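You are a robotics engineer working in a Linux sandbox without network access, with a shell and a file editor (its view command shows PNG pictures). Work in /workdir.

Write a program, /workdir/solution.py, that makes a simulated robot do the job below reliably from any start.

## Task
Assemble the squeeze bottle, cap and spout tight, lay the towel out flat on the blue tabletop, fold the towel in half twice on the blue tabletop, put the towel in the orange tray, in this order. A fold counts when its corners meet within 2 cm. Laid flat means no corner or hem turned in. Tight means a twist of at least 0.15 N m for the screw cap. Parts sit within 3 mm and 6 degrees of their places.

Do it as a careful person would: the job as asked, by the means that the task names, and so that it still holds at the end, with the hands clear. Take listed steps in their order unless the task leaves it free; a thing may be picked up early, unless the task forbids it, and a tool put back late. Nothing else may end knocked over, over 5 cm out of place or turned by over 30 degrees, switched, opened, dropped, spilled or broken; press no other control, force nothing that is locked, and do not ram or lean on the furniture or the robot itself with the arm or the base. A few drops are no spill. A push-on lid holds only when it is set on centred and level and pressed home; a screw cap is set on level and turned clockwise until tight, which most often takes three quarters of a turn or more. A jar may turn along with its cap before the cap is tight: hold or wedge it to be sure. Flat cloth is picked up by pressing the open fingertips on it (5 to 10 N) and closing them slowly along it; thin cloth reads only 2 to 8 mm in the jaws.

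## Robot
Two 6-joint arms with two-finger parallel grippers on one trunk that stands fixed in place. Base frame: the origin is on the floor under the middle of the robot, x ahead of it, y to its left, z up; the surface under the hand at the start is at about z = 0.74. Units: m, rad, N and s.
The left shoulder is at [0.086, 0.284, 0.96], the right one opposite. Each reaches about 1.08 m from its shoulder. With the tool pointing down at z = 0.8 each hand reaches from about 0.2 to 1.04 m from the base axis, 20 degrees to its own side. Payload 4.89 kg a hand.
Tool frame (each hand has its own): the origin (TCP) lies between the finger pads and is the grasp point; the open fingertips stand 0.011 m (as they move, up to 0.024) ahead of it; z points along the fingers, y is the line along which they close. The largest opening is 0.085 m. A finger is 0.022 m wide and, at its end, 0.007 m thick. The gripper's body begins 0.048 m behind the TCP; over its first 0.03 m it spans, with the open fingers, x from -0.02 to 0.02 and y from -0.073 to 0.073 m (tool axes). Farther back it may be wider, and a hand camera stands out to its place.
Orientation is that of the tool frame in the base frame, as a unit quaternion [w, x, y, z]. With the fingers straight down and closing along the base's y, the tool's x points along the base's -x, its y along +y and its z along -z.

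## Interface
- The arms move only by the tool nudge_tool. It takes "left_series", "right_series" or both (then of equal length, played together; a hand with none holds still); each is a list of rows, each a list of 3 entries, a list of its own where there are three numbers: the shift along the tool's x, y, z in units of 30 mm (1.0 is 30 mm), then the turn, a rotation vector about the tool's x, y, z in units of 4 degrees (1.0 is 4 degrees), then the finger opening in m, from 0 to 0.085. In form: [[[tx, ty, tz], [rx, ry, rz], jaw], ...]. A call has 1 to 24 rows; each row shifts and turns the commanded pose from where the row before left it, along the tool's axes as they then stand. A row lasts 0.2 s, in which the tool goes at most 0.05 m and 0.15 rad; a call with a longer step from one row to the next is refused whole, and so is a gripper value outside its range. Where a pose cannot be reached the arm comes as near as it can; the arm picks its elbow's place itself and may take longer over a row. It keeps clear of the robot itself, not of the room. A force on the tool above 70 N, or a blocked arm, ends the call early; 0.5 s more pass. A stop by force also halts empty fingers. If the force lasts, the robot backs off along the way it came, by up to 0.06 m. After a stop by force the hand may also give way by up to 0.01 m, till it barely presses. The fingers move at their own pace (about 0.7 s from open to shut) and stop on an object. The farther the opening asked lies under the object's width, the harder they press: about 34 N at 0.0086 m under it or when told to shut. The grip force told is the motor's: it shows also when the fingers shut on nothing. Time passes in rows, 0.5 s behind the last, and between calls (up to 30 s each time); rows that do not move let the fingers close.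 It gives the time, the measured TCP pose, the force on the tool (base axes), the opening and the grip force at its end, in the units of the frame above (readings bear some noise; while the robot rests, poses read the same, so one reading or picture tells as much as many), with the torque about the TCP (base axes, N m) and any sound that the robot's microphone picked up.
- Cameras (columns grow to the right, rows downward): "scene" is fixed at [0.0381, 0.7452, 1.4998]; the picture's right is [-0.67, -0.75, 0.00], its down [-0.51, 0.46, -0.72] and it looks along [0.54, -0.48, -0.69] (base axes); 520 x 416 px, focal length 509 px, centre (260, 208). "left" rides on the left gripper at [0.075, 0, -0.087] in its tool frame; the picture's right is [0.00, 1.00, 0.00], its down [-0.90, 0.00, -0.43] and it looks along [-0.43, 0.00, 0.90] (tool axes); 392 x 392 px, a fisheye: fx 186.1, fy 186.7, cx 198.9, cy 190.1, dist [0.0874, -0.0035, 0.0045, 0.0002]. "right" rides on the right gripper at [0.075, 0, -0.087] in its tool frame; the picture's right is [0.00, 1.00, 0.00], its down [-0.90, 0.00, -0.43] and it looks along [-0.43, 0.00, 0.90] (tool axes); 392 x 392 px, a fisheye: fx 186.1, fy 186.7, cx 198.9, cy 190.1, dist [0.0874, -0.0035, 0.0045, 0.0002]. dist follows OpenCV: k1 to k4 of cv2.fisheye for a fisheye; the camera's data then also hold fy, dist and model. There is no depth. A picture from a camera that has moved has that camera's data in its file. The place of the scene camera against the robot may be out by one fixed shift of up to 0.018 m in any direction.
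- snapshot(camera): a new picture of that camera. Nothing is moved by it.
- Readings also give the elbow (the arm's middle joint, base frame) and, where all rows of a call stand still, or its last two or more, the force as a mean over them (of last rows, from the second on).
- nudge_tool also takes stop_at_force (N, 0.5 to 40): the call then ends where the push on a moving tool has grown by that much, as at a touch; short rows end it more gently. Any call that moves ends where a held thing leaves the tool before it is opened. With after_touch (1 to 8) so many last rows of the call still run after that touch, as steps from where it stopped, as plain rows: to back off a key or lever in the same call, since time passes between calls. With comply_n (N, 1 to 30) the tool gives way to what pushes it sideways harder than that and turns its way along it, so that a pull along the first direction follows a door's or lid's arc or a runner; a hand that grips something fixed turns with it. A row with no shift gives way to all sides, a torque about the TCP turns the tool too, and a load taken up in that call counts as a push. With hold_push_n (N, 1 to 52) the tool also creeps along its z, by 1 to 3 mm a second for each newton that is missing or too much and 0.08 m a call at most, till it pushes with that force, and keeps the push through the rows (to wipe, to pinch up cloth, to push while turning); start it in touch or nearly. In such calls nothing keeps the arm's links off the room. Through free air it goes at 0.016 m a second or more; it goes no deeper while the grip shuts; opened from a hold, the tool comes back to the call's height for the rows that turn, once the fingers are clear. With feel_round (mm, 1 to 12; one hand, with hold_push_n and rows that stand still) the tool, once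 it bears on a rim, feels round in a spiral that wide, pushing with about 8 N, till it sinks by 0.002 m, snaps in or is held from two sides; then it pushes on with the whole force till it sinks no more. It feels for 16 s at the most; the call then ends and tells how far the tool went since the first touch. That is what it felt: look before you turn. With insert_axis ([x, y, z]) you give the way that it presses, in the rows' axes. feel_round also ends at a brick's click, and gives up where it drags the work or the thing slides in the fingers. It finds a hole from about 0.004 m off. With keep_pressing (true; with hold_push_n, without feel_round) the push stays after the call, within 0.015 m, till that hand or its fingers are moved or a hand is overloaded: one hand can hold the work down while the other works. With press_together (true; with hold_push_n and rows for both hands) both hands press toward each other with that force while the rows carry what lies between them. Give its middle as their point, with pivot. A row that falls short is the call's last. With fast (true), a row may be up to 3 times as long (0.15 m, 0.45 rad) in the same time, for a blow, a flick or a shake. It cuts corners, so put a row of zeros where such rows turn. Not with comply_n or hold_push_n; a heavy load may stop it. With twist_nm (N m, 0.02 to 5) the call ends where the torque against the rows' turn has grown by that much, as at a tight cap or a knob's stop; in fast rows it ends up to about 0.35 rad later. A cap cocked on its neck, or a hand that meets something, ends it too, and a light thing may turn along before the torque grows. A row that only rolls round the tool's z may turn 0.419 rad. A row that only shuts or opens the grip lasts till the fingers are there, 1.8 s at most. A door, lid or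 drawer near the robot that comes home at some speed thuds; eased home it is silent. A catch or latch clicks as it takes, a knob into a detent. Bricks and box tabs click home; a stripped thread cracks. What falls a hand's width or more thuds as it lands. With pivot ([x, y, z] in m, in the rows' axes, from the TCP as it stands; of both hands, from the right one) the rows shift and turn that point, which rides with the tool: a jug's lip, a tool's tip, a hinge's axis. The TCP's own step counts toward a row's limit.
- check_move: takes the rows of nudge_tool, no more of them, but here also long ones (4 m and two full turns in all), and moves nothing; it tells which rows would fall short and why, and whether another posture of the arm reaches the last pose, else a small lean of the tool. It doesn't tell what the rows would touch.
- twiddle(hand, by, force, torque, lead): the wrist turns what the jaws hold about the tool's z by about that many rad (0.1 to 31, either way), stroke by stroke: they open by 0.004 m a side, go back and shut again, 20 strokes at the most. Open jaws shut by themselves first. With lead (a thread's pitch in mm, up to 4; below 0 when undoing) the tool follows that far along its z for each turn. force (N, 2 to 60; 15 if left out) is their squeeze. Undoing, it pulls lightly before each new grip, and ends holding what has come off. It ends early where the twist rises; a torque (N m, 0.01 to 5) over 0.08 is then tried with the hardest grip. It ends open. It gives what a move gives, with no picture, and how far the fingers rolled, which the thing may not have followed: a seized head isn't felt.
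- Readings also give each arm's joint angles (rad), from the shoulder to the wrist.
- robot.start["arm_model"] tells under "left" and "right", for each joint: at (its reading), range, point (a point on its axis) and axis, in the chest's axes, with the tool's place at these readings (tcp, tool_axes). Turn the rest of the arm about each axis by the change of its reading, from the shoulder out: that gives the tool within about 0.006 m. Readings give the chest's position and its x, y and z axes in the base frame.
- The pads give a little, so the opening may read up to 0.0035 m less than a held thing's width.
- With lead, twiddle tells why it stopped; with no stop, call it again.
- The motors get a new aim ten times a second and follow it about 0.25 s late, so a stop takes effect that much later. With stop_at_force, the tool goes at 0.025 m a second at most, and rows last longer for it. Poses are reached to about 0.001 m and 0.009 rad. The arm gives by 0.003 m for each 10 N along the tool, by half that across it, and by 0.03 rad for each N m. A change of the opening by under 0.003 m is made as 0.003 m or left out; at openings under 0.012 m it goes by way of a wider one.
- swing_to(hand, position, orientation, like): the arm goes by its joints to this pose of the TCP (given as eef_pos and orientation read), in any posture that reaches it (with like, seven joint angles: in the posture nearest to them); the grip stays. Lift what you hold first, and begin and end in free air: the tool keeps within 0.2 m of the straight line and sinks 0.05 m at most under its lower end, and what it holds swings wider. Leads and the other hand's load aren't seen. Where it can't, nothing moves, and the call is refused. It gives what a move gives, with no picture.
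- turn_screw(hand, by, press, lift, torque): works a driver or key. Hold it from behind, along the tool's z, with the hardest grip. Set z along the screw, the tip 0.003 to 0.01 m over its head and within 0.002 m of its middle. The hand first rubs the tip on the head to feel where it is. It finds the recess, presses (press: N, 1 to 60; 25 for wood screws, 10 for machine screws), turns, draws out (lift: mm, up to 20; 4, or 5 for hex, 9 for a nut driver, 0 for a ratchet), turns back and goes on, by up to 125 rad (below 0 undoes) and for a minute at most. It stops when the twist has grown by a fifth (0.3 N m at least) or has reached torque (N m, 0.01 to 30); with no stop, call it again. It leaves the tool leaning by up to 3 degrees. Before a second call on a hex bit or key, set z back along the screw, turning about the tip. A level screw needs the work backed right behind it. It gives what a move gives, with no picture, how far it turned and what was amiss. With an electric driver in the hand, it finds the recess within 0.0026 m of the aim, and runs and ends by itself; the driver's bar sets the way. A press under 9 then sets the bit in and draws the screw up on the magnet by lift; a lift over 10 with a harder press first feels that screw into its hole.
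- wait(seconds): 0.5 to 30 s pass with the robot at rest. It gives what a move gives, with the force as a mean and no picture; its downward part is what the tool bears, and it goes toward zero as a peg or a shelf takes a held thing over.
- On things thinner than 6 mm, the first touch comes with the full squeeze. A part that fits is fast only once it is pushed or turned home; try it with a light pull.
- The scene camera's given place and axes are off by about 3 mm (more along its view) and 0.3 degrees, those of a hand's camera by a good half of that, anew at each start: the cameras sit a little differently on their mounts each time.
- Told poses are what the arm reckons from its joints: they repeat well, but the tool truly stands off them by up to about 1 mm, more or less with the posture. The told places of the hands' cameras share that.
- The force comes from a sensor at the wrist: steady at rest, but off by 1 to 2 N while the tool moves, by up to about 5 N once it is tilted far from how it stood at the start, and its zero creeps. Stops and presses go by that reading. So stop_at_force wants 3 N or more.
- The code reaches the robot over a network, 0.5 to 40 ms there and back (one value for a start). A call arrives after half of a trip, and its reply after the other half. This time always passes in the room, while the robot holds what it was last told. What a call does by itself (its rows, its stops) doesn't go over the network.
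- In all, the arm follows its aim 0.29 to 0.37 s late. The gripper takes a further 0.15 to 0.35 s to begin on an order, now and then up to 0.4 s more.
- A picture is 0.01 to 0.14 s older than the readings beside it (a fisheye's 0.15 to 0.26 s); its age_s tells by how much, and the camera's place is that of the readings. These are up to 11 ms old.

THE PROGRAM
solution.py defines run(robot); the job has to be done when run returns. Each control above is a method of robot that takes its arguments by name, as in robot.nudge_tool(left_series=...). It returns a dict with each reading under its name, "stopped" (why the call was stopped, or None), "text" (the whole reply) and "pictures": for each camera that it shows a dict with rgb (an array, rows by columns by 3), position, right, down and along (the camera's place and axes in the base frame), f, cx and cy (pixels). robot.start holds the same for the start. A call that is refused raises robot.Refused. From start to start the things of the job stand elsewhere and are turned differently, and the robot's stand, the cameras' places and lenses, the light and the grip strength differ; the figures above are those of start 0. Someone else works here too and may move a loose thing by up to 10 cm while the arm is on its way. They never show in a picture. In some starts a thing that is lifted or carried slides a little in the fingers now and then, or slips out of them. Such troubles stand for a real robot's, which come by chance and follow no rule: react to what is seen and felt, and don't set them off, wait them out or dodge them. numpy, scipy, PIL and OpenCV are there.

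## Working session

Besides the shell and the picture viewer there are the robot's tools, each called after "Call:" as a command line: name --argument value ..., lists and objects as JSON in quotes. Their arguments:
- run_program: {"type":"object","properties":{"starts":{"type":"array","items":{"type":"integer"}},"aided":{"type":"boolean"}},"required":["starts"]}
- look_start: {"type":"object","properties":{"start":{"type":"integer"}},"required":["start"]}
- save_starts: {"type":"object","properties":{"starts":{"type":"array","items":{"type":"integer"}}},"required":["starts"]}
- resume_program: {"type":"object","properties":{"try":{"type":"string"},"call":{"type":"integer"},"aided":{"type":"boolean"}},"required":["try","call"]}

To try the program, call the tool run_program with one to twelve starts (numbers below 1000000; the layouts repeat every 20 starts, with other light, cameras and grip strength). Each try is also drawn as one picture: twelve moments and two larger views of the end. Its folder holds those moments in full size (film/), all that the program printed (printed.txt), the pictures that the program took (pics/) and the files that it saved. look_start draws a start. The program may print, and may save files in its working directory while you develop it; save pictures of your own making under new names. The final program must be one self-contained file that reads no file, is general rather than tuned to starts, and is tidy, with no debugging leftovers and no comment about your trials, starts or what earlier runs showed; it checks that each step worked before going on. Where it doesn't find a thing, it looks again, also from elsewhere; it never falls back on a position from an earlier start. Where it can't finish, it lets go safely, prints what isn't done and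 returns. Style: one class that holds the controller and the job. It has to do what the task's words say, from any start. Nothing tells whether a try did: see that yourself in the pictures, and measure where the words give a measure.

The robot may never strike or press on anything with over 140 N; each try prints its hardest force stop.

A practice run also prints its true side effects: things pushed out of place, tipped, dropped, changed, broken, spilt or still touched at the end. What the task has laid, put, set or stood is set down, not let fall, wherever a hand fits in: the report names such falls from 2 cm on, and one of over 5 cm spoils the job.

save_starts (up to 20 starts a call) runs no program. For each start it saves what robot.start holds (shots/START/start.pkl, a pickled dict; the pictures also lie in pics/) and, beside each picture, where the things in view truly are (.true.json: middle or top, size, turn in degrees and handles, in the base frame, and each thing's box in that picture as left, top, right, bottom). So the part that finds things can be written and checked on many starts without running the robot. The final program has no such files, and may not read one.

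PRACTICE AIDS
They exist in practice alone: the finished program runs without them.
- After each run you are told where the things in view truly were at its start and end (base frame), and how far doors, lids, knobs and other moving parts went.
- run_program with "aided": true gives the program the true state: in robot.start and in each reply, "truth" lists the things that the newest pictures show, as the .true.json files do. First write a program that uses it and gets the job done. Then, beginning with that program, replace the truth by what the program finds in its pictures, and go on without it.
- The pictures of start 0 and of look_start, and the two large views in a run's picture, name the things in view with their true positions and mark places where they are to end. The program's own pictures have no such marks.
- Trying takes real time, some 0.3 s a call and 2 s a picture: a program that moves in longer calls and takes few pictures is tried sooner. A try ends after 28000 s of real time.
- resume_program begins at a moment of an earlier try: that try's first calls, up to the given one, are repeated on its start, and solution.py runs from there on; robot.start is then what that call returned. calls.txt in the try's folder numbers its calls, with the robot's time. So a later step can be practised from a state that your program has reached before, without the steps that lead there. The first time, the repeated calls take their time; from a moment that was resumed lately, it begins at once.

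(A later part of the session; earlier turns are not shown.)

Call:
run_program --starts '[0,3,6,9,12,17]' --aided true

```text
start 0: the program crashed; ended at 521 s after 294 calls; force stops 0; side effects: none; picture: runs/046_start0/film.png
truly, at the start (base frame, m): squeeze bottle middle [0.739, 0.541, 0.804], turned -37.0 degrees; dip tube middle [0.734, 0.434, 0.806], turned -59.0 degrees; screw cap middle [0.469, 0.439, 0.752], turned -122.0 degrees; spout middle [0.759, 0.385, 0.806], turned -59.0 degrees; towel middle [0.65, 0.091, 0.76], its own corners [[0.599, 0.023, 0.741], [0.655, -0.021, 0.743], [0.639, 0.209, 0.741], [0.576, 0.231, 0.741]], 28% lying open; blue tabletop top [0.72, 0.05, 0.74], turned 90.0 degrees; tray top [0.61, -0.315, 0.744], turned -90.0 degrees; dip tube holder middle [0.747, 0.413, 0.765], turned -59.0 degrees
truly, at the end (base frame, m): squeeze bottle middle [0.591, 0.44, 0.804], turned -45.0 degrees; screw cap middle [0.591, 0.44, 0.867], turned -143.0 degrees; spout middle [0.629, 0.39, 0.745], turned 101.0 degrees; towel middle [0.65, 0.091, 0.76], its own corners [[0.599, 0.023, 0.741], [0.655, -0.021, 0.743], [0.639, 0.209, 0.741], [0.576, 0.231, 0.741]], 28% lying open; blue tabletop top [0.72, 0.05, 0.74], turned 90.0 degrees; tray top [0.61, -0.315, 0.744], turned -90.0 degrees; dip tube holder middle [0.747, 0.414, 0.765], turned -58.0 degrees; squeeze bottle leaflet middle [0.947, 0.279, 0.873], turned -86.0 degrees; lens tissues carton middle [0.84, 0.64, 0.757], turned -93.0 degrees; wash powder carton middle [0.98, 0.65, 0.82], turned -96.0 degrees; orange tray middle [0.61, -0.315, 0.757], turned -90.0 degrees
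Traceback (most recent call last):
  File "solution.py", line 1573, in guarded
    f()
    ~^^
  File "solution.py", line 1625, in f
    j.do_bottle()
    ~~~~~~~~~~~^^
  File "solution.py", line 1052, in do_bottle
    found = self.find("bottle")
  File "solution.py", line 1475, in find
    f = super().find(name, *a, **k)
  File "solution.py", line 806, in find
    found = self.pinpoint(name, lead, lying)
  File "solution.py", line 786, in pinpoint
    found = self.look_at(name, guess, lying)
  File "solution.py", line 770, in look_at
    pic, place = self.picture(hand), None
                 ~~~~~~~~~~~~^^^^^^
  File "solution.py", line 1458, in picture
    pic = super().picture(hand)
  File "solution.py", line 519, in picture
    pic = dict(self.call("snapshot", camera=hand)["pictures"][hand], open=self.width(hand) > 0.08)
               ~~~~~~~~~^^^^^^^^^^^^^^^^^^^^^^^^^
  File "solution.py", line 1597, in call
    if self.now["time"] - self.robot.start["time"] > self.cap: raise Stop("cap")
                                                               ^^^^^^^^^^^^^^^^^
<run_path>.Stop: cap

During handling of the above exception, another exception occurred:

Traceback (most recent call last):
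  File "solution.py", line 1627, in run
    guarded(j, f)
    ~~~~~~~^^^^^^
  File "solution.py", line 1575, in guarded
    log('EXC', traceback.format_exc().split(chr(10))[-2], [f.name + ':%d' % f.lineno for f in traceback.extract_tb(sys.exc_info()[2])]); j.call("snapshot", camera="scene")
                                                                                                                                         ~~~~~~^^^^^^^^^^^^^^^^^^^^^^^^^^^^
  File "solution.py", line 1597, in call
    if self.now["time"] - self.robot.start["time"] > self.cap: raise Stop("cap")
                                                               ^^^^^^^^^^^^^^^^^
<run_path>.Stop: cap

start 3: the program crashed; ended at 521 s after 358 calls; force stops 0; side effects: none; picture: runs/046_start3/film.png
truly, at the start (base frame, m): squeeze bottle middle [0.677, 0.298, 0.804], turned -96.0 degrees; dip tube middle [0.717, 0.455, 0.806], turned -117.0 degrees; screw cap middle [0.815, 0.508, 0.752], turned 92.0 degrees; spout middle [0.688, 0.408, 0.806], turned -117.0 degrees; towel middle [0.629, 0.038, 0.758], its own corners [[0.582, -0.04, 0.741], [0.655, -0.084, 0.741], [0.624, 0.163, 0.741], [0.553, 0.177, 0.741]], 27% lying open; blue tabletop top [0.72, 0.05, 0.74], turned 90.0 degrees; tray top [0.61, -0.315, 0.744], turned -90.0 degrees; dip tube holder middle [0.706, 0.433, 0.765], turned -117.0 degrees; orange tray middle [0.61, -0.315, 0.757], turned -90.0 degrees
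truly, at the end (base frame, m): squeeze bottle middle [0.519, 0.442, 0.804], turned -97.0 degrees; dip tube middle [0.63, 0.341, 0.747], turned -178.0 degrees; screw cap middle [0.815, 0.508, 0.752], turned 92.0 degrees; spout middle [0.688, 0.408, 0.806], turned -117.0 degrees; towel middle [0.629, 0.038, 0.758], its own corners [[0.582, -0.04, 0.741], [0.655, -0.084, 0.741], [0.624, 0.163, 0.741], [0.553, 0.177, 0.741]], 27% lying open; blue tabletop top [0.72, 0.05, 0.74], turned 90.0 degrees; tray top [0.61, -0.315, 0.744], turned -90.0 degrees; dip tube holder middle [0.706, 0.433, 0.765], turned -117.0 degrees; lens tissues carton middle [0.84, 0.64, 0.757], turned -93.0 degrees; squeeze bottle leaflet middle [0.895, 0.217, 0.873], turned -91.0 degrees; wash powder carton middle [0.98, 0.65, 0.82], turned -96.0 degrees; orange tray middle [0.61, -0.315, 0.757], turned -90.0 degrees
pout)[self.parts]()
    ~~~~~~~~~~~~~~~~~~~~~~~~~~~~~~~~~~~~~~~~~~~~~~~~~~~~~~~~~^^
  File "solution.py", line 990, in fit_tube
    self.take("tube", self.find_free("tube"))
    ~~~~~~~~~^^^^^^^^^^^^^^^^^^^^^^^^^^^^^^^^
  File "solution.py", line 1601, in take
    super().take(name, found)
    ~~~~~~~~~~~~^^^^^^^^^^^^^
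  File "solution.py", line 869, in take
    self.grasp(name, at(found.place, grip), axes, size, squeeze)
    ~~~~~~~~~~^^^^^^^^^^^^^^^^^^^^^^^^^^^^^^^^^^^^^^^^^^^^^^^^^^
  File "solution.py", line 847, in grasp
    self.go(hand, position, axes, within=0.0005)
    ~~~~~~~^^^^^^^^^^^^^^^^^^^^^^^^^^^^^^^^^^^^^
  File "solution.py", line 583, in go
    return self.move({hand: (position, axes, jaw)}, **options)
           ~~~~~~~~~^^^^^^^^^^^^^^^^^^^^^^^^^^^^^^^^^^^^^^^^^^
  File "solution.py", line 568, in move
    if self.play({h: self.rows(h, [p[h] for p in part]) for h in part[0]}, **options):
       ~~~~~~~~~^^^^^^^^^^^^^^^^^^^^^^^^^^^^^^^^^^^^^^^^^^^^^^^^^^^^^^^^^^^^^^^^^^^^^
  File "solution.py", line 552, in play
    stopped = self.call("nudge_tool", **{h + "_series": rows for h, rows in series.items()}, **options)["stopped"]
              ~~~~~~~~~^^^^^^^^^^^^^^^^^^^^^^^^^^^^^^^^^^^^^^^^^^^^^^^^^^^^^^^^^^^^^^^^^^^^^^^^^^^^^^^^
  File "solution.py", line 1597, in call
    if self.now["time"] - self.robot.start["time"] > self.cap: raise Stop("cap")
                                                               ^^^^^^^^^^^^^^^^^
<run_path>.Stop: cap

During handling of the above exception, another exception occurred:

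Traceback (most recent call last):
  File "solution.py", line 1627, in run
    guarded(j, f)
    ~~~~~~~^^^^^^
  File "solution.py", line 1575, in guarded
    log('EXC', traceback.format_exc().split(chr(10))[-2], [f.name + ':%d' % f.lineno for f in traceback.extract_tb(sys.exc_info()[2])]); j.call("snapshot", camera="scene")
                                                                                                                                         ~~~~~~^^^^^^^^^^^^^^^^^^^^^^^^^^^^
  File "solution.py", line 1597, in call
    if self.now["time"] - self.robot.start["time"] > self.cap: raise Stop("cap")
                                                               ^^^^^^^^^^^^^^^^^
<run_path>.Stop: cap

start 6: the program ran to its end; ended at 429 s after 224 calls; force stops 0; side effects: none; picture: runs/046_start6/film.png
truly, at the start (base frame, m): squeeze bottle middle [0.474, 0.227, 0.804], turned 119.0 degrees; dip tube middle [0.753, 0.202, 0.806], turned -101.0 degrees; screw cap middle [0.584, 0.212, 0.752], turned -165.0 degrees; spout middle [0.738, 0.15, 0.806], turned -101.0 degrees; towel middle [0.701, -0.038, 0.757], its own corners [[0.656, -0.115, 0.741], [0.723, -0.16, 0.741], [0.671, 0.067, 0.741], [0.623, 0.131, 0.741]], 30% lying open; blue tabletop top [0.72, -0.1, 0.74], turned 90.0 degrees; tray top [0.61, -0.465, 0.744], turned -90.0 degrees; dip tube holder middle [0.748, 0.179, 0.765], turned -101.0 degrees
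truly, at the end (base frame, m): squeeze bottle middle [0.519, 0.323, 0.804], turned 119.0 degrees; dip tube middle [0.519, 0.323, 0.81], turned -104.0 degrees; screw cap middle [0.52, 0.324, 0.882], turned -15.0 degrees; spout middle [0.738, 0.15, 0.806], turned -101.0 degrees; towel middle [0.701, -0.038, 0.757], its own corners [[0.656, -0.115, 0.741], [0.723, -0.16, 0.741], [0.671, 0.067, 0.741], [0.623, 0.131, 0.741]], 30% lying open; blue tabletop top [0.72, -0.1, 0.74], turned 90.0 degrees; squeeze bottle leaflet middle [0.921, 0.172, 0.873], turned -88.0 degrees; dip tube holder middle [0.748, 0.179, 0.765], turned -101.0 degrees; washed small beaker middle [0.99, -0.2, 0.776], turned -110.0 degrees; washed small beaker middle [0.978, -0.27, 0.776], turned -99.0 degrees

start 9: the program crashed; ended at 522 s after 273 calls; force stops 0; side effects: wu cap is still touched; picture: runs/046_start9/film.png
truly, at the start (base frame, m): squeeze bottle middle [0.759, 0.513, 0.804], turned 81.0 degrees; dip tube middle [0.654, 0.391, 0.806], turned -110.0 degrees; screw cap middle [0.613, 0.284, 0.752], turned 175.0 degrees; spout middle [0.632, 0.342, 0.806], turned -110.0 degrees; towel middle [0.557, 0.077, 0.758], its own corners [[0.477, 0.046, 0.741], [0.526, -0.022, 0.741], [0.611, 0.195, 0.741], [0.507, 0.22, 0.741]], 28% lying open; blue tabletop top [0.67, 0.05, 0.74], turned 90.0 degrees; tray top [0.56, -0.315, 0.744], turned -90.0 degrees; dip tube holder middle [0.646, 0.369, 0.765], turned -110.0 degrees
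truly, at the end (base frame, m): squeeze bottle middle [0.616, 0.562, 0.768], turned 143.0 degrees; dip tube middle [0.41, 0.479, 0.806], turned -83.0 degrees; screw cap middle [0.61, 0.284, 0.774], turned 175.0 degrees; spout middle [0.463, 0.493, 0.806], turned 18.0 degrees; towel middle [0.557, 0.077, 0.758], its own corners [[0.477, 0.046, 0.741], [0.526, -0.022, 0.741], [0.611, 0.195, 0.741], [0.507, 0.22, 0.741]], 28% lying open; blue tabletop top [0.67, 0.05, 0.74], turned 90.0 degrees; tray top [0.56, -0.315, 0.744], turned -90.0 degrees; dip tube holder middle [0.433, 0.487, 0.765], turned 19.0 degrees; squeeze bottle leaflet middle [0.877, 0.236, 0.873], turned -100.0 degrees; lens tissues carton middle [0.79, 0.64, 0.757], turned -93.0 degrees
, another exception occurred:

Traceback (most recent call last):
  File "solution.py", line 1573, in guarded
    f()
    ~^^
  File "solution.py", line 1625, in f
    j.do_bottle()
    ~~~~~~~~~~~^^
  File "solution.py", line 1067, in do_bottle
    self.clear_hands()
    ~~~~~~~~~~~~~~~~^^
  File "solution.py", line 965, in clear_hands
    self.lower("left", position[2], force=3)
    ~~~~~~~~~~^^^^^^^^^^^^^^^^^^^^^^^^^^^^^^
  File "solution.py", line 594, in lower
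    return self.go(hand, at(self.pos(hand), z), step=step, stop_at_force=force)
           ~~~~~~~^^^^^^^^^^^^^^^^^^^^^^^^^^^^^^^^^^^^^^^^^^^^^^^^^^^^^^^^^^^^^
  File "solution.py", line 583, in go
    return self.move({hand: (position, axes, jaw)}, **options)
           ~~~~~~~~~^^^^^^^^^^^^^^^^^^^^^^^^^^^^^^^^^^^^^^^^^^
  File "solution.py", line 568, in move
    if self.play({h: self.rows(h, [p[h] for p in part]) for h in part[0]}, **options):
       ~~~~~~~~~^^^^^^^^^^^^^^^^^^^^^^^^^^^^^^^^^^^^^^^^^^^^^^^^^^^^^^^^^^^^^^^^^^^^^
  File "solution.py", line 552, in play
    stopped = self.call("nudge_tool", **{h + "_series": rows for h, rows in series.items()}, **options)["stopped"]
              ~~~~~~~~~^^^^^^^^^^^^^^^^^^^^^^^^^^^^^^^^^^^^^^^^^^^^^^^^^^^^^^^^^^^^^^^^^^^^^^^^^^^^^^^^
  File "solution.py", line 1597, in call
    if self.now["time"] - self.robot.start["time"] > self.cap: raise Stop("cap")
                                                               ^^^^^^^^^^^^^^^^^
<run_path>.Stop: cap

During handling of the above exception, another exception occurred:

Traceback (most recent call last):
  File "solution.py", line 1627, in run
    guarded(j, f)
    ~~~~~~~^^^^^^
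  File "solution.py", line 1575, in guarded
    log('EXC', traceback.format_exc().split(chr(10))[-2], [f.name + ':%d' % f.lineno for f in traceback.extract_tb(sys.exc_info()[2])]); j.call("snapshot", camera="scene")
                                                                                                                                         ~~~~~~^^^^^^^^^^^^^^^^^^^^^^^^^^^^
  File "solution.py", line 1597, in call
    if self.now["time"] - self.robot.start["time"] > self.cap: raise Stop("cap")
                                                               ^^^^^^^^^^^^^^^^^
<run_path>.Stop: cap

start 12: the program crashed; ended at 524 s after 344 calls; force stops 0; side effects: none; picture: runs/046_start12/film.png
truly, at the start (base frame, m): squeeze bottle middle [0.69, 0.318, 0.804], turned -126.0 degrees; dip tube middle [0.871, 0.258, 0.806], turned -72.0 degrees; screw cap middle [0.824, 0.367, 0.752], turned -108.0 degrees; spout middle [0.884, 0.205, 0.806], turned -72.0 degrees; towel middle [0.685, 0.089, 0.757], its own corners [[0.644, 0.021, 0.741], [0.694, -0.031, 0.743], [0.704, 0.226, 0.741], [0.571, 0.205, 0.741]], 30% lying open; blue tabletop top [0.82, 0.0, 0.74], turned 90.0 degrees; tray top [0.71, -0.365, 0.744], turned -90.0 degrees; orange tray middle [0.71, -0.365, 0.757], turned -90.0 degrees
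truly, at the end (base frame, m): squeeze bottle middle [0.618, 0.39, 0.804], turned -126.0 degrees; dip tube middle [0.781, 0.329, 0.747], turned -14.0 degrees; screw cap middle [0.824, 0.367, 0.752], turned -108.0 degrees; spout middle [0.884, 0.205, 0.806], turned -72.0 degrees; towel middle [0.685, 0.089, 0.757], its own corners [[0.644, 0.021, 0.741], [0.694, -0.031, 0.743], [0.704, 0.226, 0.741], [0.571, 0.205, 0.741]], 30% lying open; blue tabletop top [0.82, 0.0, 0.74], turned 90.0 degrees; tray top [0.71, -0.365, 0.744], turned -90.0 degrees; dip tube holder middle [0.879, 0.235, 0.765], turned -72.0 degrees; lens tissues carton middle [0.94, 0.59, 0.757], turned -93.0 degrees
Traceback (most recent call last):
  File "solution.py", line 1573, in guarded
    f()
    ~^^
  File "solution.py", line 1625, in f
    j.do_bottle()
    ~~~~~~~~~~~^^
  File "solution.py", line 1052, in do_bottle
    found = self.find("bottle")
  File "solution.py", line 1475, in find
    f = super().find(name, *a, **k)
  File "solution.py", line 806, in find
    found = self.pinpoint(name, lead, lying)
  File "solution.py", line 786, in pinpoint
    found = self.look_at(name, guess, lying)
  File "solution.py", line 770, in look_at
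    pic, place = self.picture(hand), None
                 ~~~~~~~~~~~~^^^^^^
  File "solution.py", line 1458, in picture
    pic = super().picture(hand)
  File "solution.py", line 519, in picture
    pic = dict(self.call("snapshot", camera=hand)["pictures"][hand], open=self.width(hand) > 0.08)
               ~~~~~~~~~^^^^^^^^^^^^^^^^^^^^^^^^^
  File "solution.py", line 1597, in call
    if self.now["time"] - self.robot.start["time"] > self.cap: raise Stop("cap")
                                                               ^^^^^^^^^^^^^^^^^
<run_path>.Stop: cap

During handling of the above exception, another exception occurred:

Traceback (most recent call last):
  File "solution.py", line 1627, in run
    guarded(j, f)
    ~~~~~~~^^^^^^
  File "solution.py", line 1575, in guarded
    log('EXC', traceback.format_exc().split(chr(10))[-2], [f.name + ':%d' % f.lineno for f in traceback.extract_tb(sys.exc_info()[2])]); j.call("snapshot", camera="scene")
                                                                                                                                         ~~~~~~^^^^^^^^^^^^^^^^^^^^^^^^^^^^
  File "solution.py", line 1597, in call
    if self.now["time"] - self.robot.start["time"] > self.cap: raise Stop("cap")
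                                                               ^^^^^^^^^^^^^^^^^
<run_path>.Stop: cap

start 17: the program crashed; ended at 521 s after 257 calls; force stops 0; side effects: none; picture: runs/046_start17/film.png
truly, at the start (base frame, m): squeeze bottle middle [0.404, 0.158, 0.804], turned -83.0 degrees; dip tube middle [0.75, 0.197, 0.806], turned -86.0 degrees; screw cap middle [0.536, 0.298, 0.752], turned -101.0 degrees; spout middle [0.749, 0.142, 0.806], turned -86.0 degrees; towel middle [0.577, -0.051, 0.756], its own corners [[0.504, -0.088, 0.741], [0.537, -0.158, 0.746], [0.626, 0.059, 0.741], [0.597, 0.099, 0.741]], 26% lying open; blue tabletop top [0.67, -0.1, 0.74], turned 90.0 degrees; tray top [0.56, -0.465, 0.744], turned -90.0 degrees; orange tray middle [0.56, -0.465, 0.757], turned -90.0 degrees; dip tube holder middle [0.751, 0.173, 0.765], turned -86.0 degrees; lens tissues carton middle [0.79, 0.49, 0.757], turned -93.0 degrees; washed small beaker middle [0.928, -0.27, 0.776], turned -99.0 degrees
truly, at the end (base frame, m): squeeze bottle middle [0.451, 0.389, 0.804], turned -89.0 degrees; screw cap middle [0.451, 0.389, 0.867], turned -121.0 degrees; spout middle [0.597, 0.28, 0.745], turned 59.0 degrees; towel middle [0.577, -0.051, 0.756], its own corners [[0.504, -0.088, 0.741], [0.537, -0.158, 0.746], [0.626, 0.059, 0.741], [0.597, 0.099, 0.741]], 26% lying open; blue tabletop top [0.67, -0.1, 0.74], turned 90.0 degrees; tray top [0.56, -0.465, 0.744], turned -90.0 degrees; orange tray middle [0.56, -0.465, 0.757], turned -90.0 degrees; dip tube holder middle [0.751, 0.173, 0.765], turned -86.0 degrees; lens tissues carton middle [0.79, 0.49, 0.757], turned -93.0 degrees; squeeze bottle leaflet middle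 [0.907, 0.15, 0.873], turned -91.0 degrees; wash powder carton middle [0.93, 0.5, 0.82], turned -96.0 degrees
.py", line 786, in pinpoint
    found = self.look_at(name, guess, lying)
  File "solution.py", line 769, in look_at
    self.travel(hand, within_reach(hand, at(guess, height) + [0.015 + self.hanging() / 4, 0, 0]), down())
    ~~~~~~~~~~~^^^^^^^^^^^^^^^^^^^^^^^^^^^^^^^^^^^^^^^^^^^^^^^^^^^^^^^^^^^^^^^^^^^^^^^^^^^^^^^^^^^^^^^^^^
  File "solution.py", line 613, in travel
    self.move({hand: (within_reach(hand, at(self.pos(hand), max(level, self.pos(hand)[2]))),)},
    ~~~~~~~~~^^^^^^^^^^^^^^^^^^^^^^^^^^^^^^^^^^^^^^^^^^^^^^^^^^^^^^^^^^^^^^^^^^^^^^^^^^^^^^^^^^
              {hand: (within_reach(hand, at(position, level)), axes, jaw)}, {hand: (position,)}, rest=1, **options)
              ^^^^^^^^^^^^^^^^^^^^^^^^^^^^^^^^^^^^^^^^^^^^^^^^^^^^^^^^^^^^^^^^^^^^^^^^^^^^^^^^^^^^^^^^^^^^^^^^^^^^^
  File "solution.py", line 568, in move
    if self.play({h: self.rows(h, [p[h] for p in part]) for h in part[0]}, **options):
       ~~~~~~~~~^^^^^^^^^^^^^^^^^^^^^^^^^^^^^^^^^^^^^^^^^^^^^^^^^^^^^^^^^^^^^^^^^^^^^
  File "solution.py", line 552, in play
    stopped = self.call("nudge_tool", **{h + "_series": rows for h, rows in series.items()}, **options)["stopped"]
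              ~~~~~~~~~^^^^^^^^^^^^^^^^^^^^^^^^^^^^^^^^^^^^^^^^^^^^^^^^^^^^^^^^^^^^^^^^^^^^^^^^^^^^^^^^
  File "solution.py", line 1597, in call
    if self.now["time"] - self.robot.start["time"] > self.cap: raise Stop("cap")
                                                               ^^^^^^^^^^^^^^^^^
<run_path>.Stop: cap

During handling of the above exception, another exception occurred:

Traceback (most recent call last):
  File "solution.py", line 1627, in run
    guarded(j, f)
    ~~~~~~~^^^^^^
  File "solution.py", line 1575, in guarded
    log('EXC', traceback.format_exc().split(chr(10))[-2], [f.name + ':%d' % f.lineno for f in traceback.extract_tb(sys.exc_info()[2])]); j.call("snapshot", camera="scene")
                                                                                                                                         ~~~~~~^^^^^^^^^^^^^^^^^^^^^^^^^^^^
  File "solution.py", line 1597, in call
    if self.now["time"] - self.robot.start["time"] > self.cap: raise Stop("cap")
                                                               ^^^^^^^^^^^^^^^^^
<run_path>.Stop: cap
```

```bash
cd /workdir; ls; wc -l src/*.py dev/*.py; cat dev/z2.py; cat dev/over.py
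```

```text
__pycache__
dev
pics
runs
shots
solution.py
src
start0
tmp
   476 src/a_head.py
   142 src/b_motion.py
   141 src/c_survey.py
   311 src/d_bottle.py
   327 src/e_towel.py
    28 src/f_run.py
   226 dev/base.py
    18 dev/bt.py
    10 dev/data.py
    20 dev/e1.py
    40 dev/e2.py
    20 dev/e3.py
    26 dev/e4.py
    17 dev/e5.py
    46 dev/e6.py
    25 dev/e7.py
    16 dev/mont.py
    89 dev/over.py
    16 dev/tflat.py
    12 dev/tfold.py
    35 dev/tlying.py
    10 dev/tspot.py
    19 dev/tspots.py
    20 dev/tstripe.py
    17 dev/tsurvey.py
    15 dev/ttop.py
    52 dev/tw.py
    16 dev/v1.py
    21 dev/v2.py
    21 dev/x1.py
    34 dev/x2.py
    66 dev/x3.py
    29 dev/x4.py
    83 dev/x5.py
    45 dev/x6.py
    13 dev/x7.py
    29 dev/y1.py
    40 dev/y10.py
    20 dev/y11.py
    25 dev/y12.py
    13 dev/y2.py
    17 dev/y3.py
    33 dev/y4.py
    29 dev/y5.py
    23 dev/y6.py
    27 dev/y7.py
    29 dev/y8.py
    50 dev/y9.py
    31 dev/z1.py
    46 dev/z2.py
  2914 total


class Stop(Exception):
    pass


class D2(Dev):
    """Drops one part on purpose, once, after it has been lifted."""
    victim = None
    cap = 520

    def call(self, name, **a):
        if self.now["time"] - self.robot.start["time"] > self.cap: raise Stop("cap")
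        return super().call(name, **a)

    def take(self, name, found):
        super().take(name, found)
        if name in self.victims:
            self.victims.remove(name)
            p = self.pos("left")
            self.go("left", at(p, {"tube": 1.03, "bottle": 0.97}.get(name, 0.96)))
            tilt = {"cap": 2.0, "bottle": 0.9}.get(name, 0.0)
            spot = self.free_spot() if name == "bottle" else (p[:2] + self.spot) / 2 + [0.02, -0.04]
            self.go("left", at(spot, self.pos("left")[2]), down())
            if tilt:
                R = leaned(down(0.8), toward(0.8 - np.pi), min(tilt, 1.5))
                self.go("left", at(spot, 0.88), R)
            self.stand("left", [OPEN] * 3)
            self.call("wait", seconds=2)
            log("DROP", name, self.calls)
            raise Failed("dropped on purpose")


def run(robot):
    j = D2(robot)
    k = round(robot.start["left_eef_pos"][0] * 1e4) % 6
    T = {t["name"]: t for t in robot.start["truth"]}
    j.victims = VICTIMS.get(round(T["squeeze bottle"]["yaw"]), ["spout"])
    def f():
        j.survey()
        j.do_bottle()
        log("END", j.now["time"], j.done, j.tight, [(n, j.truth[n]["centre"], j.truth[n]["tilt"]) for n in ("squeeze bottle", "dip tube", "screw cap", "spout")])
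    guarded(j, f)


VICTIMS = {-37: ["spout"], -96: ["tube"], 119: ["cap"], 81: ["bottle"], -126: ["spout", "tube"], -83: ["cap", "spout"]}


import pickle, sys, time, traceback
LOG = open("log.txt", "w")
NAMES = {"bottle": "squeeze bottle", "tube": "dip tube", "cap": "screw cap", "spout": "spout", "seated tube": "dip tube", "tight cap": "screw cap"}


def log(*a):
    print(*[np.round(x, 4).tolist() if isinstance(x, (np.ndarray, float)) else x for x in a], file=LOG, flush=True)


class Dev(Job):
    n = 0
    truth = {}
    calls = 0
    last = {}

    def call(self, name, **a):
        r = super().call(name, **a)
        self.calls += 1
        for t in r.get("truth") or []:
            self.truth[t["name"]] = t
        if name not in ("snapshot", "check_move"):
            extra = [l for l in r["text"].split("\n") if not l.startswith(("left_", "right_", "time", "chest", "left joints", "right joints", "truth", "stops so"))]
            print(self.calls, name, "t=%.1f" % r["time"], {k: v for k, v in a.items() if "series" not in k},
                  *["| %s %s F%s T%s w%.4f" % (h[0], r[h + "_eef_pos"], r[h + "_force"], r[h + "_wrist_torque"], r[h + "_grip_width"]) for h in HANDS if h + "_series" in a or a.get("hand") == h or name == "wait"],
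                  extra, file=open("trace.txt", "a"))
            for l in extra:
                if l.startswith("heard"): log("  ", self.calls, l)
        return r

    def picture(self, hand):
        pic = super().picture(hand)
        pickle.dump(dict(pic=pic, truth=dict(self.truth), hand=hand, pos=self.pos(hand), axes=self.axes(hand), edge=self.edge), open("p%03d.pkl" % self.calls, "wb"))
        for n in ("squeeze bottle", "dip tube", "screw cap", "spout", "dip tube holder"):
            t = self.truth.get(n)
            if t:
                c = np.array(t["centre"]); old = self.last.get(n)
                if old is not None and (norm(c - old[0]) > 0.0018 or abs(t["tilt"] - old[1]) > 1):
                    rel = self.axes("left").T @ (c - self.pos("left"))
                    log("     ", self.calls, n, c, "tilt", t["tilt"], *(("inhand", (rel * 1000).round(1)) if norm(rel) < 0.09 and self.width("left") < 0.04 else ()))
                    old = None
                if old is None: self.last[n] = (c, t["tilt"])
        return pic

    def note(self, *a):
        log("  ", self.calls, *a)

    def find(self, name, *a, **k):
        f = super().find(name, *a, **k)
        t = self.truth.get(NAMES[name])
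        if f.up is not None:
            log(" lying", self.calls, name, f.place, round(np.degrees(heading(f.up))), "base", f.base, "score", float(f.score), t and (t["centre"], t["tilt"]))
        elif t:
            c = np.array(t["centre"][:2]); y = np.radians(t["yaw"])
            if name == "spout": c = c - 0.0085 * np.array([np.cos(y), np.sin(y)])
            log(" locate", self.calls, name, self.parts if name == "bottle" else "", "err", ((f.place - c) * 1000).round(1))
        return f

    def feel_cap(self, place):
        z = super().feel_cap(place); log("  cap top", z); return z

    def feel_in(self, push):
        z = self.foot_height(); t = super().feel_in(push)
        log("  feel", self.calls, z, self.foot_height(), [l for l in t.split("\n") if not l.startswith(("left", "right", "time", "chest", "truth"))]); return t

    def side_axes(self, *a):
        r = super().side_axes(*a); log("  side", round(np.degrees(heading(r[:2, 2])))); return r

    def survey(self, *a, **k):
        super().survey(*a, **k)
        log(" survey", self.calls, "edge", self.edge, "tray", self.places["tray"].middle, {k: np.round(v, 3).tolist() for k, v in self.leads.items()})
        cv2.imwrite("things%03d.png" % self.calls, self.map.things.astype(np.uint8) * 255)

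    def calibrate(self, *a):
        super().calibrate(*a)
        log(" mount", self.mount["left"] * 1000)

    def draw(self, view, name, pts=(), rim=None, text="", crop=None, corners=True):
        o = view.rgb[..., ::-1].copy()
        px = lambda p: (int((view.xy[0, 0, 1] - p[1]) / view.cell), int((view.xy[0, 0, 0] - p[0]) / view.cell))
        if rim is not None:
            for p in rim[::4]: o[px(p)[1], px(p)[0]] = (0, 255, 255)
        for p in pts: cv2.drawMarker(o, px(p), (255, 0, 0), cv2.MARKER_CROSS, 12, 1)
        if "towel" in self.truth and corners:
            for p in self.truth["towel"]["own_corners"]: cv2.circle(o, px(p), 4, (0, 200, 0), 1)
        if crop: o = o[crop[0]:-crop[0], crop[1]:-crop[1]].copy()
        cv2.putText(o, text, (130, 14), 0, 0.45, (0, 255, 255))
        cv2.imwrite(name + ".png", o)
```

```bash
cd /workdir; cat src/d_bottle.py
```

```text
    # ---- finding the bottle and its parts ----

    def look_at(self, name, guess, lying):
        """Look closely near a guess with the left hand. The part as it stands there (or lies, if that may be), or None."""
        hand = "left"
        if name == "spout" and not lying:
            self.travel(hand, within_reach(hand, at(guess, TRAVEL - 0.04) - [0, 0.075, 0]), down(-np.pi / 2))
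        else:
            height = TRAVEL + self.hanging() + 0.008 * (name == "bottle") - 0.035 * (name == "cap" and not lying)
            self.travel(hand, within_reach(hand, at(guess, height) + [0.015 + self.hanging() / 4, 0, 0]), down())
        pic, place = self.picture(hand), None
        if name == "bottle":
            place, self.parts = find_top(pic, guess) or (None, self.parts)
        elif name == "cap":
            place = find_mark(pic, guess, LOOSE_CAP, CAP_HOLE, 0.03)
        elif not lying and name == "tube":
            place = find_mark(pic, guess, LOOSE_TUBE, BORE, 0.03)
        elif not lying:
            place, self.nozzle = find_spout(pic, guess, 0.05) or (None, self.nozzle)
        if place is not None:
            return SimpleNamespace(place=place, up=None)
        return find_lying(pic, LYING[name], guess) if lying else None

    def pinpoint(self, name, guess, lying=False):
        """The part, looked at again until it is where the camera was aimed; or None."""
        for _ in range(4):
            found = self.look_at(name, guess, lying)
            if found is None or norm(found.place - guess) < 0.006:
                return found
            guess = found.place
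        return None

    def guesses(self, name):
        """The places to look for a part, and whether it may lie there. The tube stands behind the spout in the holder."""
        for lead in self.leads["spout"] if name == "tube" else ():
            spout = self.pinpoint("spout", lead)
            if spout is not None:
                self.leads["spout"] = [spout.place]
                yield spout.place - 0.046 * toward(self.nozzle), False
        yield from ((lead, False) for lead in self.leads[name])
        yield from ((lead, True) for lead in likely_places(self.pictures, LYING[name], self.map.open) + self.leads[name])

    def find(self, name, guess=None):
        """Find a part where it was last seen, else look over the table again, in the end with the towel moved."""
        for attempt in range(5):
            for lead, lying in chain([(guess, True)] if guess is not None and not attempt else [], self.guesses(name)):
                found = self.pinpoint(name, lead, lying)
                if found is not None:
                    self.leads[name] = [found.place] if found.up is None else []
                    return found
            if attempt == 2 and not self.held and not self.steadied:
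                self.fetch(self.find_towel(self.in_lane(0.22)))
            self.survey()
        raise Lost(f"the {name} is not in sight")

    def standing_bottle(self, parts):
        """The place of the bottle, which has to stand with so many parts on it."""
        found = self.find("bottle")
        if found.up is not None or self.parts != parts:
            raise Failed("the bottle is not as it was")
        return found.place

    def calibrate(self, neck):
        """Find how the left camera truly sits, from views of the bottle's mouth with the wrist turned."""
        hand, lines, seen = "left", [], []
        for yaw, ahead in ((np.pi / 2, 0.0), (0.0, 0.075), (-np.pi / 2, 0.0)):
            self.go(hand, at(neck, NECK + 0.09) - ahead * down(yaw)[:, 0], down(yaw), rest=2)
            pic = self.picture(hand)
            place = find_mark(pic, neck, NECK, MOUTH, 0.01)
            if place is None:
                return
            slope = (place - pic["position"][:2]) / (pic["position"][2] - NECK)
            lines.append(np.hstack([np.eye(2), -np.column_stack([np.eye(2), slope]) @ self.axes(hand)]))
            seen.append(place)
        solution = np.linalg.lstsq(np.vstack(lines), np.concatenate(seen), rcond=None)[0]
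        if norm(solution[2:]) < 0.008:
            self.mount[hand] = self.mount[hand] + solution[2:]
            self.leads["bottle"] = [solution[:2]]

    # ---- handling them ----

    def grasp(self, name, position, axes, size, squeeze=0.0, gap=0.018, within=0.003):
        """Come down on a part of that size with the left hand and shut the fingers on it."""
        hand = "left"
        self.travel(hand, position + 0.04 * UP, axes, size + gap, height=min(TRAVEL, self.pos(hand)[2]), within=0.0006)
        if self.lower(hand, position[2], step=0.005):
            raise Failed(f"the fingers met something on the way to the {name}")
        self.go(hand, position, axes, within=0.0005)
        self.stand(hand, [size + gap / 3, squeeze, squeeze])
        self.held, self.origin = name, (position, axes)
        if self.width(hand) < 0.002 or abs(self.width(hand) - size) > within:
            self.origin = None
            raise Failed(f"the {name} is not in the fingers")

    def release(self):
        hand = "left"
        self.held = self.origin = None
        self.stand(hand, [min(OPEN, self.width(hand) + 0.016)] * 2)
        self.shift(hand, -0.05 * self.axes(hand)[:, 2], step=0.025, within=1)
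        self.rise(TRAVEL, [hand])

    def take(self, name, found):
        """Pick a part up as it stands or lies. Note where its foot is in the hand, and what lean of the tool sets it upright."""
        hand = "left"
        if found.up is None:
            grip, foot, size, squeeze = STANDING[name]
            axes = down(np.clip(self.nozzle, -MOST_YAW, MOST_YAW)) if name == "spout" else down()
            if name in ("bottle", "cap"):
                axes = self.roomy_axes(found.place, 0.05 if name == "bottle" else 0.025)
            self.grasp(name, at(found.place, grip), axes, size, squeeze)
            self.foot, self.lean = np.array([0.0, 0.0, grip - foot]), 0.0
        else:
            part = LYING[name]
            axes, grip = leaned(down(heading(-found.up)), found.up, part.lean), at(found.place, TABLE + found.base + part.rest)
            self.grasp(name, grip - part.ahead * axes[:, 2], axes, part.size, part.squeeze, gap=0.012)
            foot = grip - part.foot * at(found.up * np.cos(part.slope), np.sin(part.slope))
            self.foot, self.lean = axes.T @ (foot - self.origin[0]), part.lean + np.pi / 2 - part.slope
        self.shift(hand, (0.15 if name == "tube" else 0.014) * UP, step=0.015 if name == "tube" else 0.004)

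    def find_free(self, name, guess=None):
        """Find a part. One that lies hemmed in, or awkwardly turned, is first carried to a free place."""
        hand, found = "left", self.find(name, guess)
        if found.up is None:
            return found
        needed = heading(-found.up)
        if abs(needed) < MOST_YAW and (found.base or crowding(found, found.place, needed, LYING[name].size) < 0.02):
            return found
        middle, yaw, width = clearest_grip(found)
        spot, new_yaw = self.free_spot(), np.clip(wrap(yaw - needed), -MOST_YAW, MOST_YAW)
        self.grasp(name, at(middle, TABLE + found.base + TIPS + 0.002), down(yaw), width, max(0.0, width - 0.012), gap=0.01, within=0.02)
        self.travel(hand, at(spot, TABLE + TIPS + 0.015), down(new_yaw), height=TRAVEL - 0.04)
        self.lower(hand, TABLE + TIPS + 0.002, force=3)
        self.release()
        return self.find(name, spot + turned(UP, new_yaw - yaw)[:2, :2] @ (found.place - middle))

    def aim(self, place, z, **options):
        """Bring the foot of the held part, upright, to a place."""
        return self.go("left", at(place, z) - self.upright @ self.foot, self.upright, **options)

    def foot_height(self):
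        return (self.pos("left") + self.axes("left") @ self.foot)[2]

    def poise(self, place, z):
        """Turn the held part upright in free air, and bring its foot to that height over a place."""
        self.upright = down()
        if self.lean:
            self.rise(TRAVEL, ["left"])
            self.upright = self.side_axes(at(place, z + norm(self.foot)), self.lean)
            self.aim(place, max(z + 0.06, TABLE + 0.17), turn=0.09)
        self.aim(place, z, step=0.025, within=0.0005, rest=1)

    def sink(self, z, force=4, step=0.002):
        """Lower the held part till its foot is at z at most. True if it met something."""
        return self.lower("left", self.pos("left")[2] + z - self.foot_height(), force, step)

    def feel_in(self, push):
        """Feel for the hole under the held part, and push it in. What was heard."""
        rows = [[[0, 0, 0], [0, 0, 0], self.jaw["left"]]] * 4
        return self.call("nudge_tool", left_series=rows, hold_push_n=push, feel_round=4, insert_axis=(self.upright.T @ -UP).tolist())["text"]

    def set_upright(self, name):
        """Tip a fallen bottle or cap over, a quarter turn at a time and always the same way, till it stands."""
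        found = self.find_free(name)
        spot = self.free_spot()
        for _ in range(4):
            if found.up is None:
                return found
            self.take(name, found)
            self.poise(spot, TABLE + 0.012)
            self.sink(TABLE - 0.006, force=3)
            self.release()
            found = self.find(name, spot)
            if found.up is not None and name == "cap":
                found.up = unit(self.upright[:2, 2])
        raise Failed(f"the {name} does not stand")

    def steady_bottle(self, parts):
        """Hold the bottle from the side with the right hand. The place where it then stands."""
        if not self.steadied:
            bottle = self.standing_bottle(parts)
            way = unit(bottle - ARM_BASE["right"])
            axes = leaned(down(heading(way)), way, np.radians(60))
            grip = at(bottle, TABLE + 0.06) - 0.008 * axes[:, 2]
            self.steadied = True
            self.move({"right": (grip + at(-0.07 * way, 0.15), axes, OPEN)}, {"right": (grip + at(-0.07 * way, 0),)}, rest=1)
            if self.go("right", grip, step=0.005, stop_at_force=4):
                raise Failed("the holding hand met something")
            self.stand("right", [0.07, 0.06, 0.05, 0.05])
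            if self.width("right") < 0.051:
                raise Failed("the bottle is not in the holding hand")
        return self.standing_bottle(parts)

    def free_bottle(self):
        if self.steadied:
            back = self.pos("right") - 0.07 * at(unit(self.axes("right")[:2, 2]), 0)
            self.stand("right", [max(0.06, self.jaw["right"]), OPEN, OPEN])
            self.move({"right": (back,)}, {"right": (at(back, TABLE + 0.21),)}, step=0.02)
            self.go("right", *self.parked("right"))
            self.steadied = False

    def clear_hands(self):
        """Put back what the left hand still holds, and take both hands off the work."""
        if self.origin and self.width("left") > 0.002:
            position, axes = self.origin
            self.travel("left", position + (0.02 + 0.7 * self.hanging()) * UP, axes)
            self.lower("left", position[2], force=3)
        self.release()
        self.free_bottle()

    # ---- assembling the bottle ----

    def move_bottle(self, found):
        """Carry the bottle by its neck to the place where it is put together."""
        hand, bottle = "left", found.place
        self.spot = self.work_spot(bottle)
        if norm(self.spot - bottle) < 0.01:
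            return
        via = self.low_way(bottle, self.spot)
        self.take("bottle", found)
        way, height = ([bottle, self.spot], 0.15) if via is None else ([via, self.spot], 0.014)
        self.move(*[{hand: (at(p, TABLE + height + self.foot[2]),)} for p in way], {hand: (at(self.spot, TABLE + 0.012 + self.foot[2]),)}, step=0.025, rest=1)
        self.sink(TABLE - 0.006, force=3, step=0.003)
        self.release()
        self.mark(bottle, 0.05, False)
        self.mark(self.spot, 0.035, True)
        self.leads["bottle"] = [self.spot]

    def fit_tube(self):
        if not self.mount["left"].any():
            self.calibrate(self.leads["bottle"][0])
        self.take("tube", self.find_free("tube"))
        neck = self.standing_bottle(0)
        self.poise(neck, NECK + 0.011)
        if self.aim(neck, NECK - 0.094, step=0.005, stop_at_force=3):
            raise Failed("the tube has missed the neck")
        self.aim(neck, NECK - 0.099, within=0.0005)
        self.sink(NECK - 0.121)
        if self.foot_height() > NECK - 0.11:
            self.feel_in(8)
        self.release()

    def fit_cap(self):
        found = self.set_upright("cap")
        self.take("cap", found)
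        self.mark(found.place, 0.025, False)
        self.poise(self.steady_bottle(1), NECK + 0.01)
        self.sink(NECK - 0.018)
        self.screw_cap()

    def feel_cap(self, place):
        """The height of the cap's top, felt with shut fingertips."""
        self.travel("left", at(place, TIGHT_CAP + TIPS + 0.025), down(), 0.0)
        self.lower("left", TIGHT_CAP + TIPS - 0.006, step=0.002)
        top = self.pos("left")[2] - TIPS
        self.rise(TRAVEL, ["left"])
        return top

    def screw_cap(self, back=0):
        """Press the held cap on its thread, if need be turning it back till it drops in, and screw it tight."""
        hand, place = "left", self.pos("left")[:2]
        self.origin = None
        self.play({hand: [[[0, 0, 0], [0, 0, 0], 0.0]] * 4 + [[[0, 0, 0], [0, 0, -3.0], 0.0]] * back}, hold_push_n=6)
        self.play({hand: [[[0, 0, 0], [0, 0, 2.0], 0.0]] * 8}, hold_push_n=6, twist_nm=0.3)
        reply = self.call("twiddle", hand=hand, by=20, force=15, torque=0.25, lead=3)
        self.release()
        self.tight = "the torque asked" in reply["text"] and self.feel_cap(place) < TIGHT_CAP + 0.003

    def tighten_cap(self):
        place = self.steady_bottle(2)
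        self.grasp("cap", at(place, self.feel_cap(place) + 0.008), down(), 0.0328)
        self.screw_cap(back=10)

    def fit_spout(self):
        hand, found = "left", self.find_free("spout")
        if found.up is None:
            axis = toward(self.nozzle)
            self.places["holder"] = SimpleNamespace(middle=found.place - 0.023 * axis, axis=axis, length=0.084, width=0.052, height=HOLDER)
        self.take("spout", found)
        self.poise(self.steady_bottle(2), TIGHT_CAP + 0.009)
        self.sink(TIGHT_CAP - 0.015)
        heard = self.feel_in(22)
        self.shift(hand, 0.006 * UP, step=0.002, within=1)
        self.snapped = "heard: snap" in heard or self.go(hand, self.pos(hand) + 0.012 * UP, step=0.002, stop_at_force=4)
        if not self.snapped:
            raise Failed("the spout has not snapped in")
        self.release()
        self.free_bottle()

    def do_bottle(self):
        """Look at the bottle, take the step that it is ready for, and look again."""
        for _ in range(20):
            try:
                found = self.find("bottle")
                if found.up is not None:
                    self.set_upright("bottle")
                    self.survey()
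                elif self.parts == 3:
                    self.done[0] = self.snapped
                    break
                elif self.parts < 2 and (self.spot is None or norm(found.place - self.spot) > 0.025):
                    self.move_bottle(found)
                elif self.parts == 2 and not self.tight:
                    self.tighten_cap()
                else:
                    (self.fit_tube, self.fit_cap, self.fit_spout)[self.parts]()
            except Failed as error:
                self.note("mishap", error)
                self.clear_hands()
                self.survey()
        if not self.done[0]:
            raise Failed("the bottle does not come together")
```

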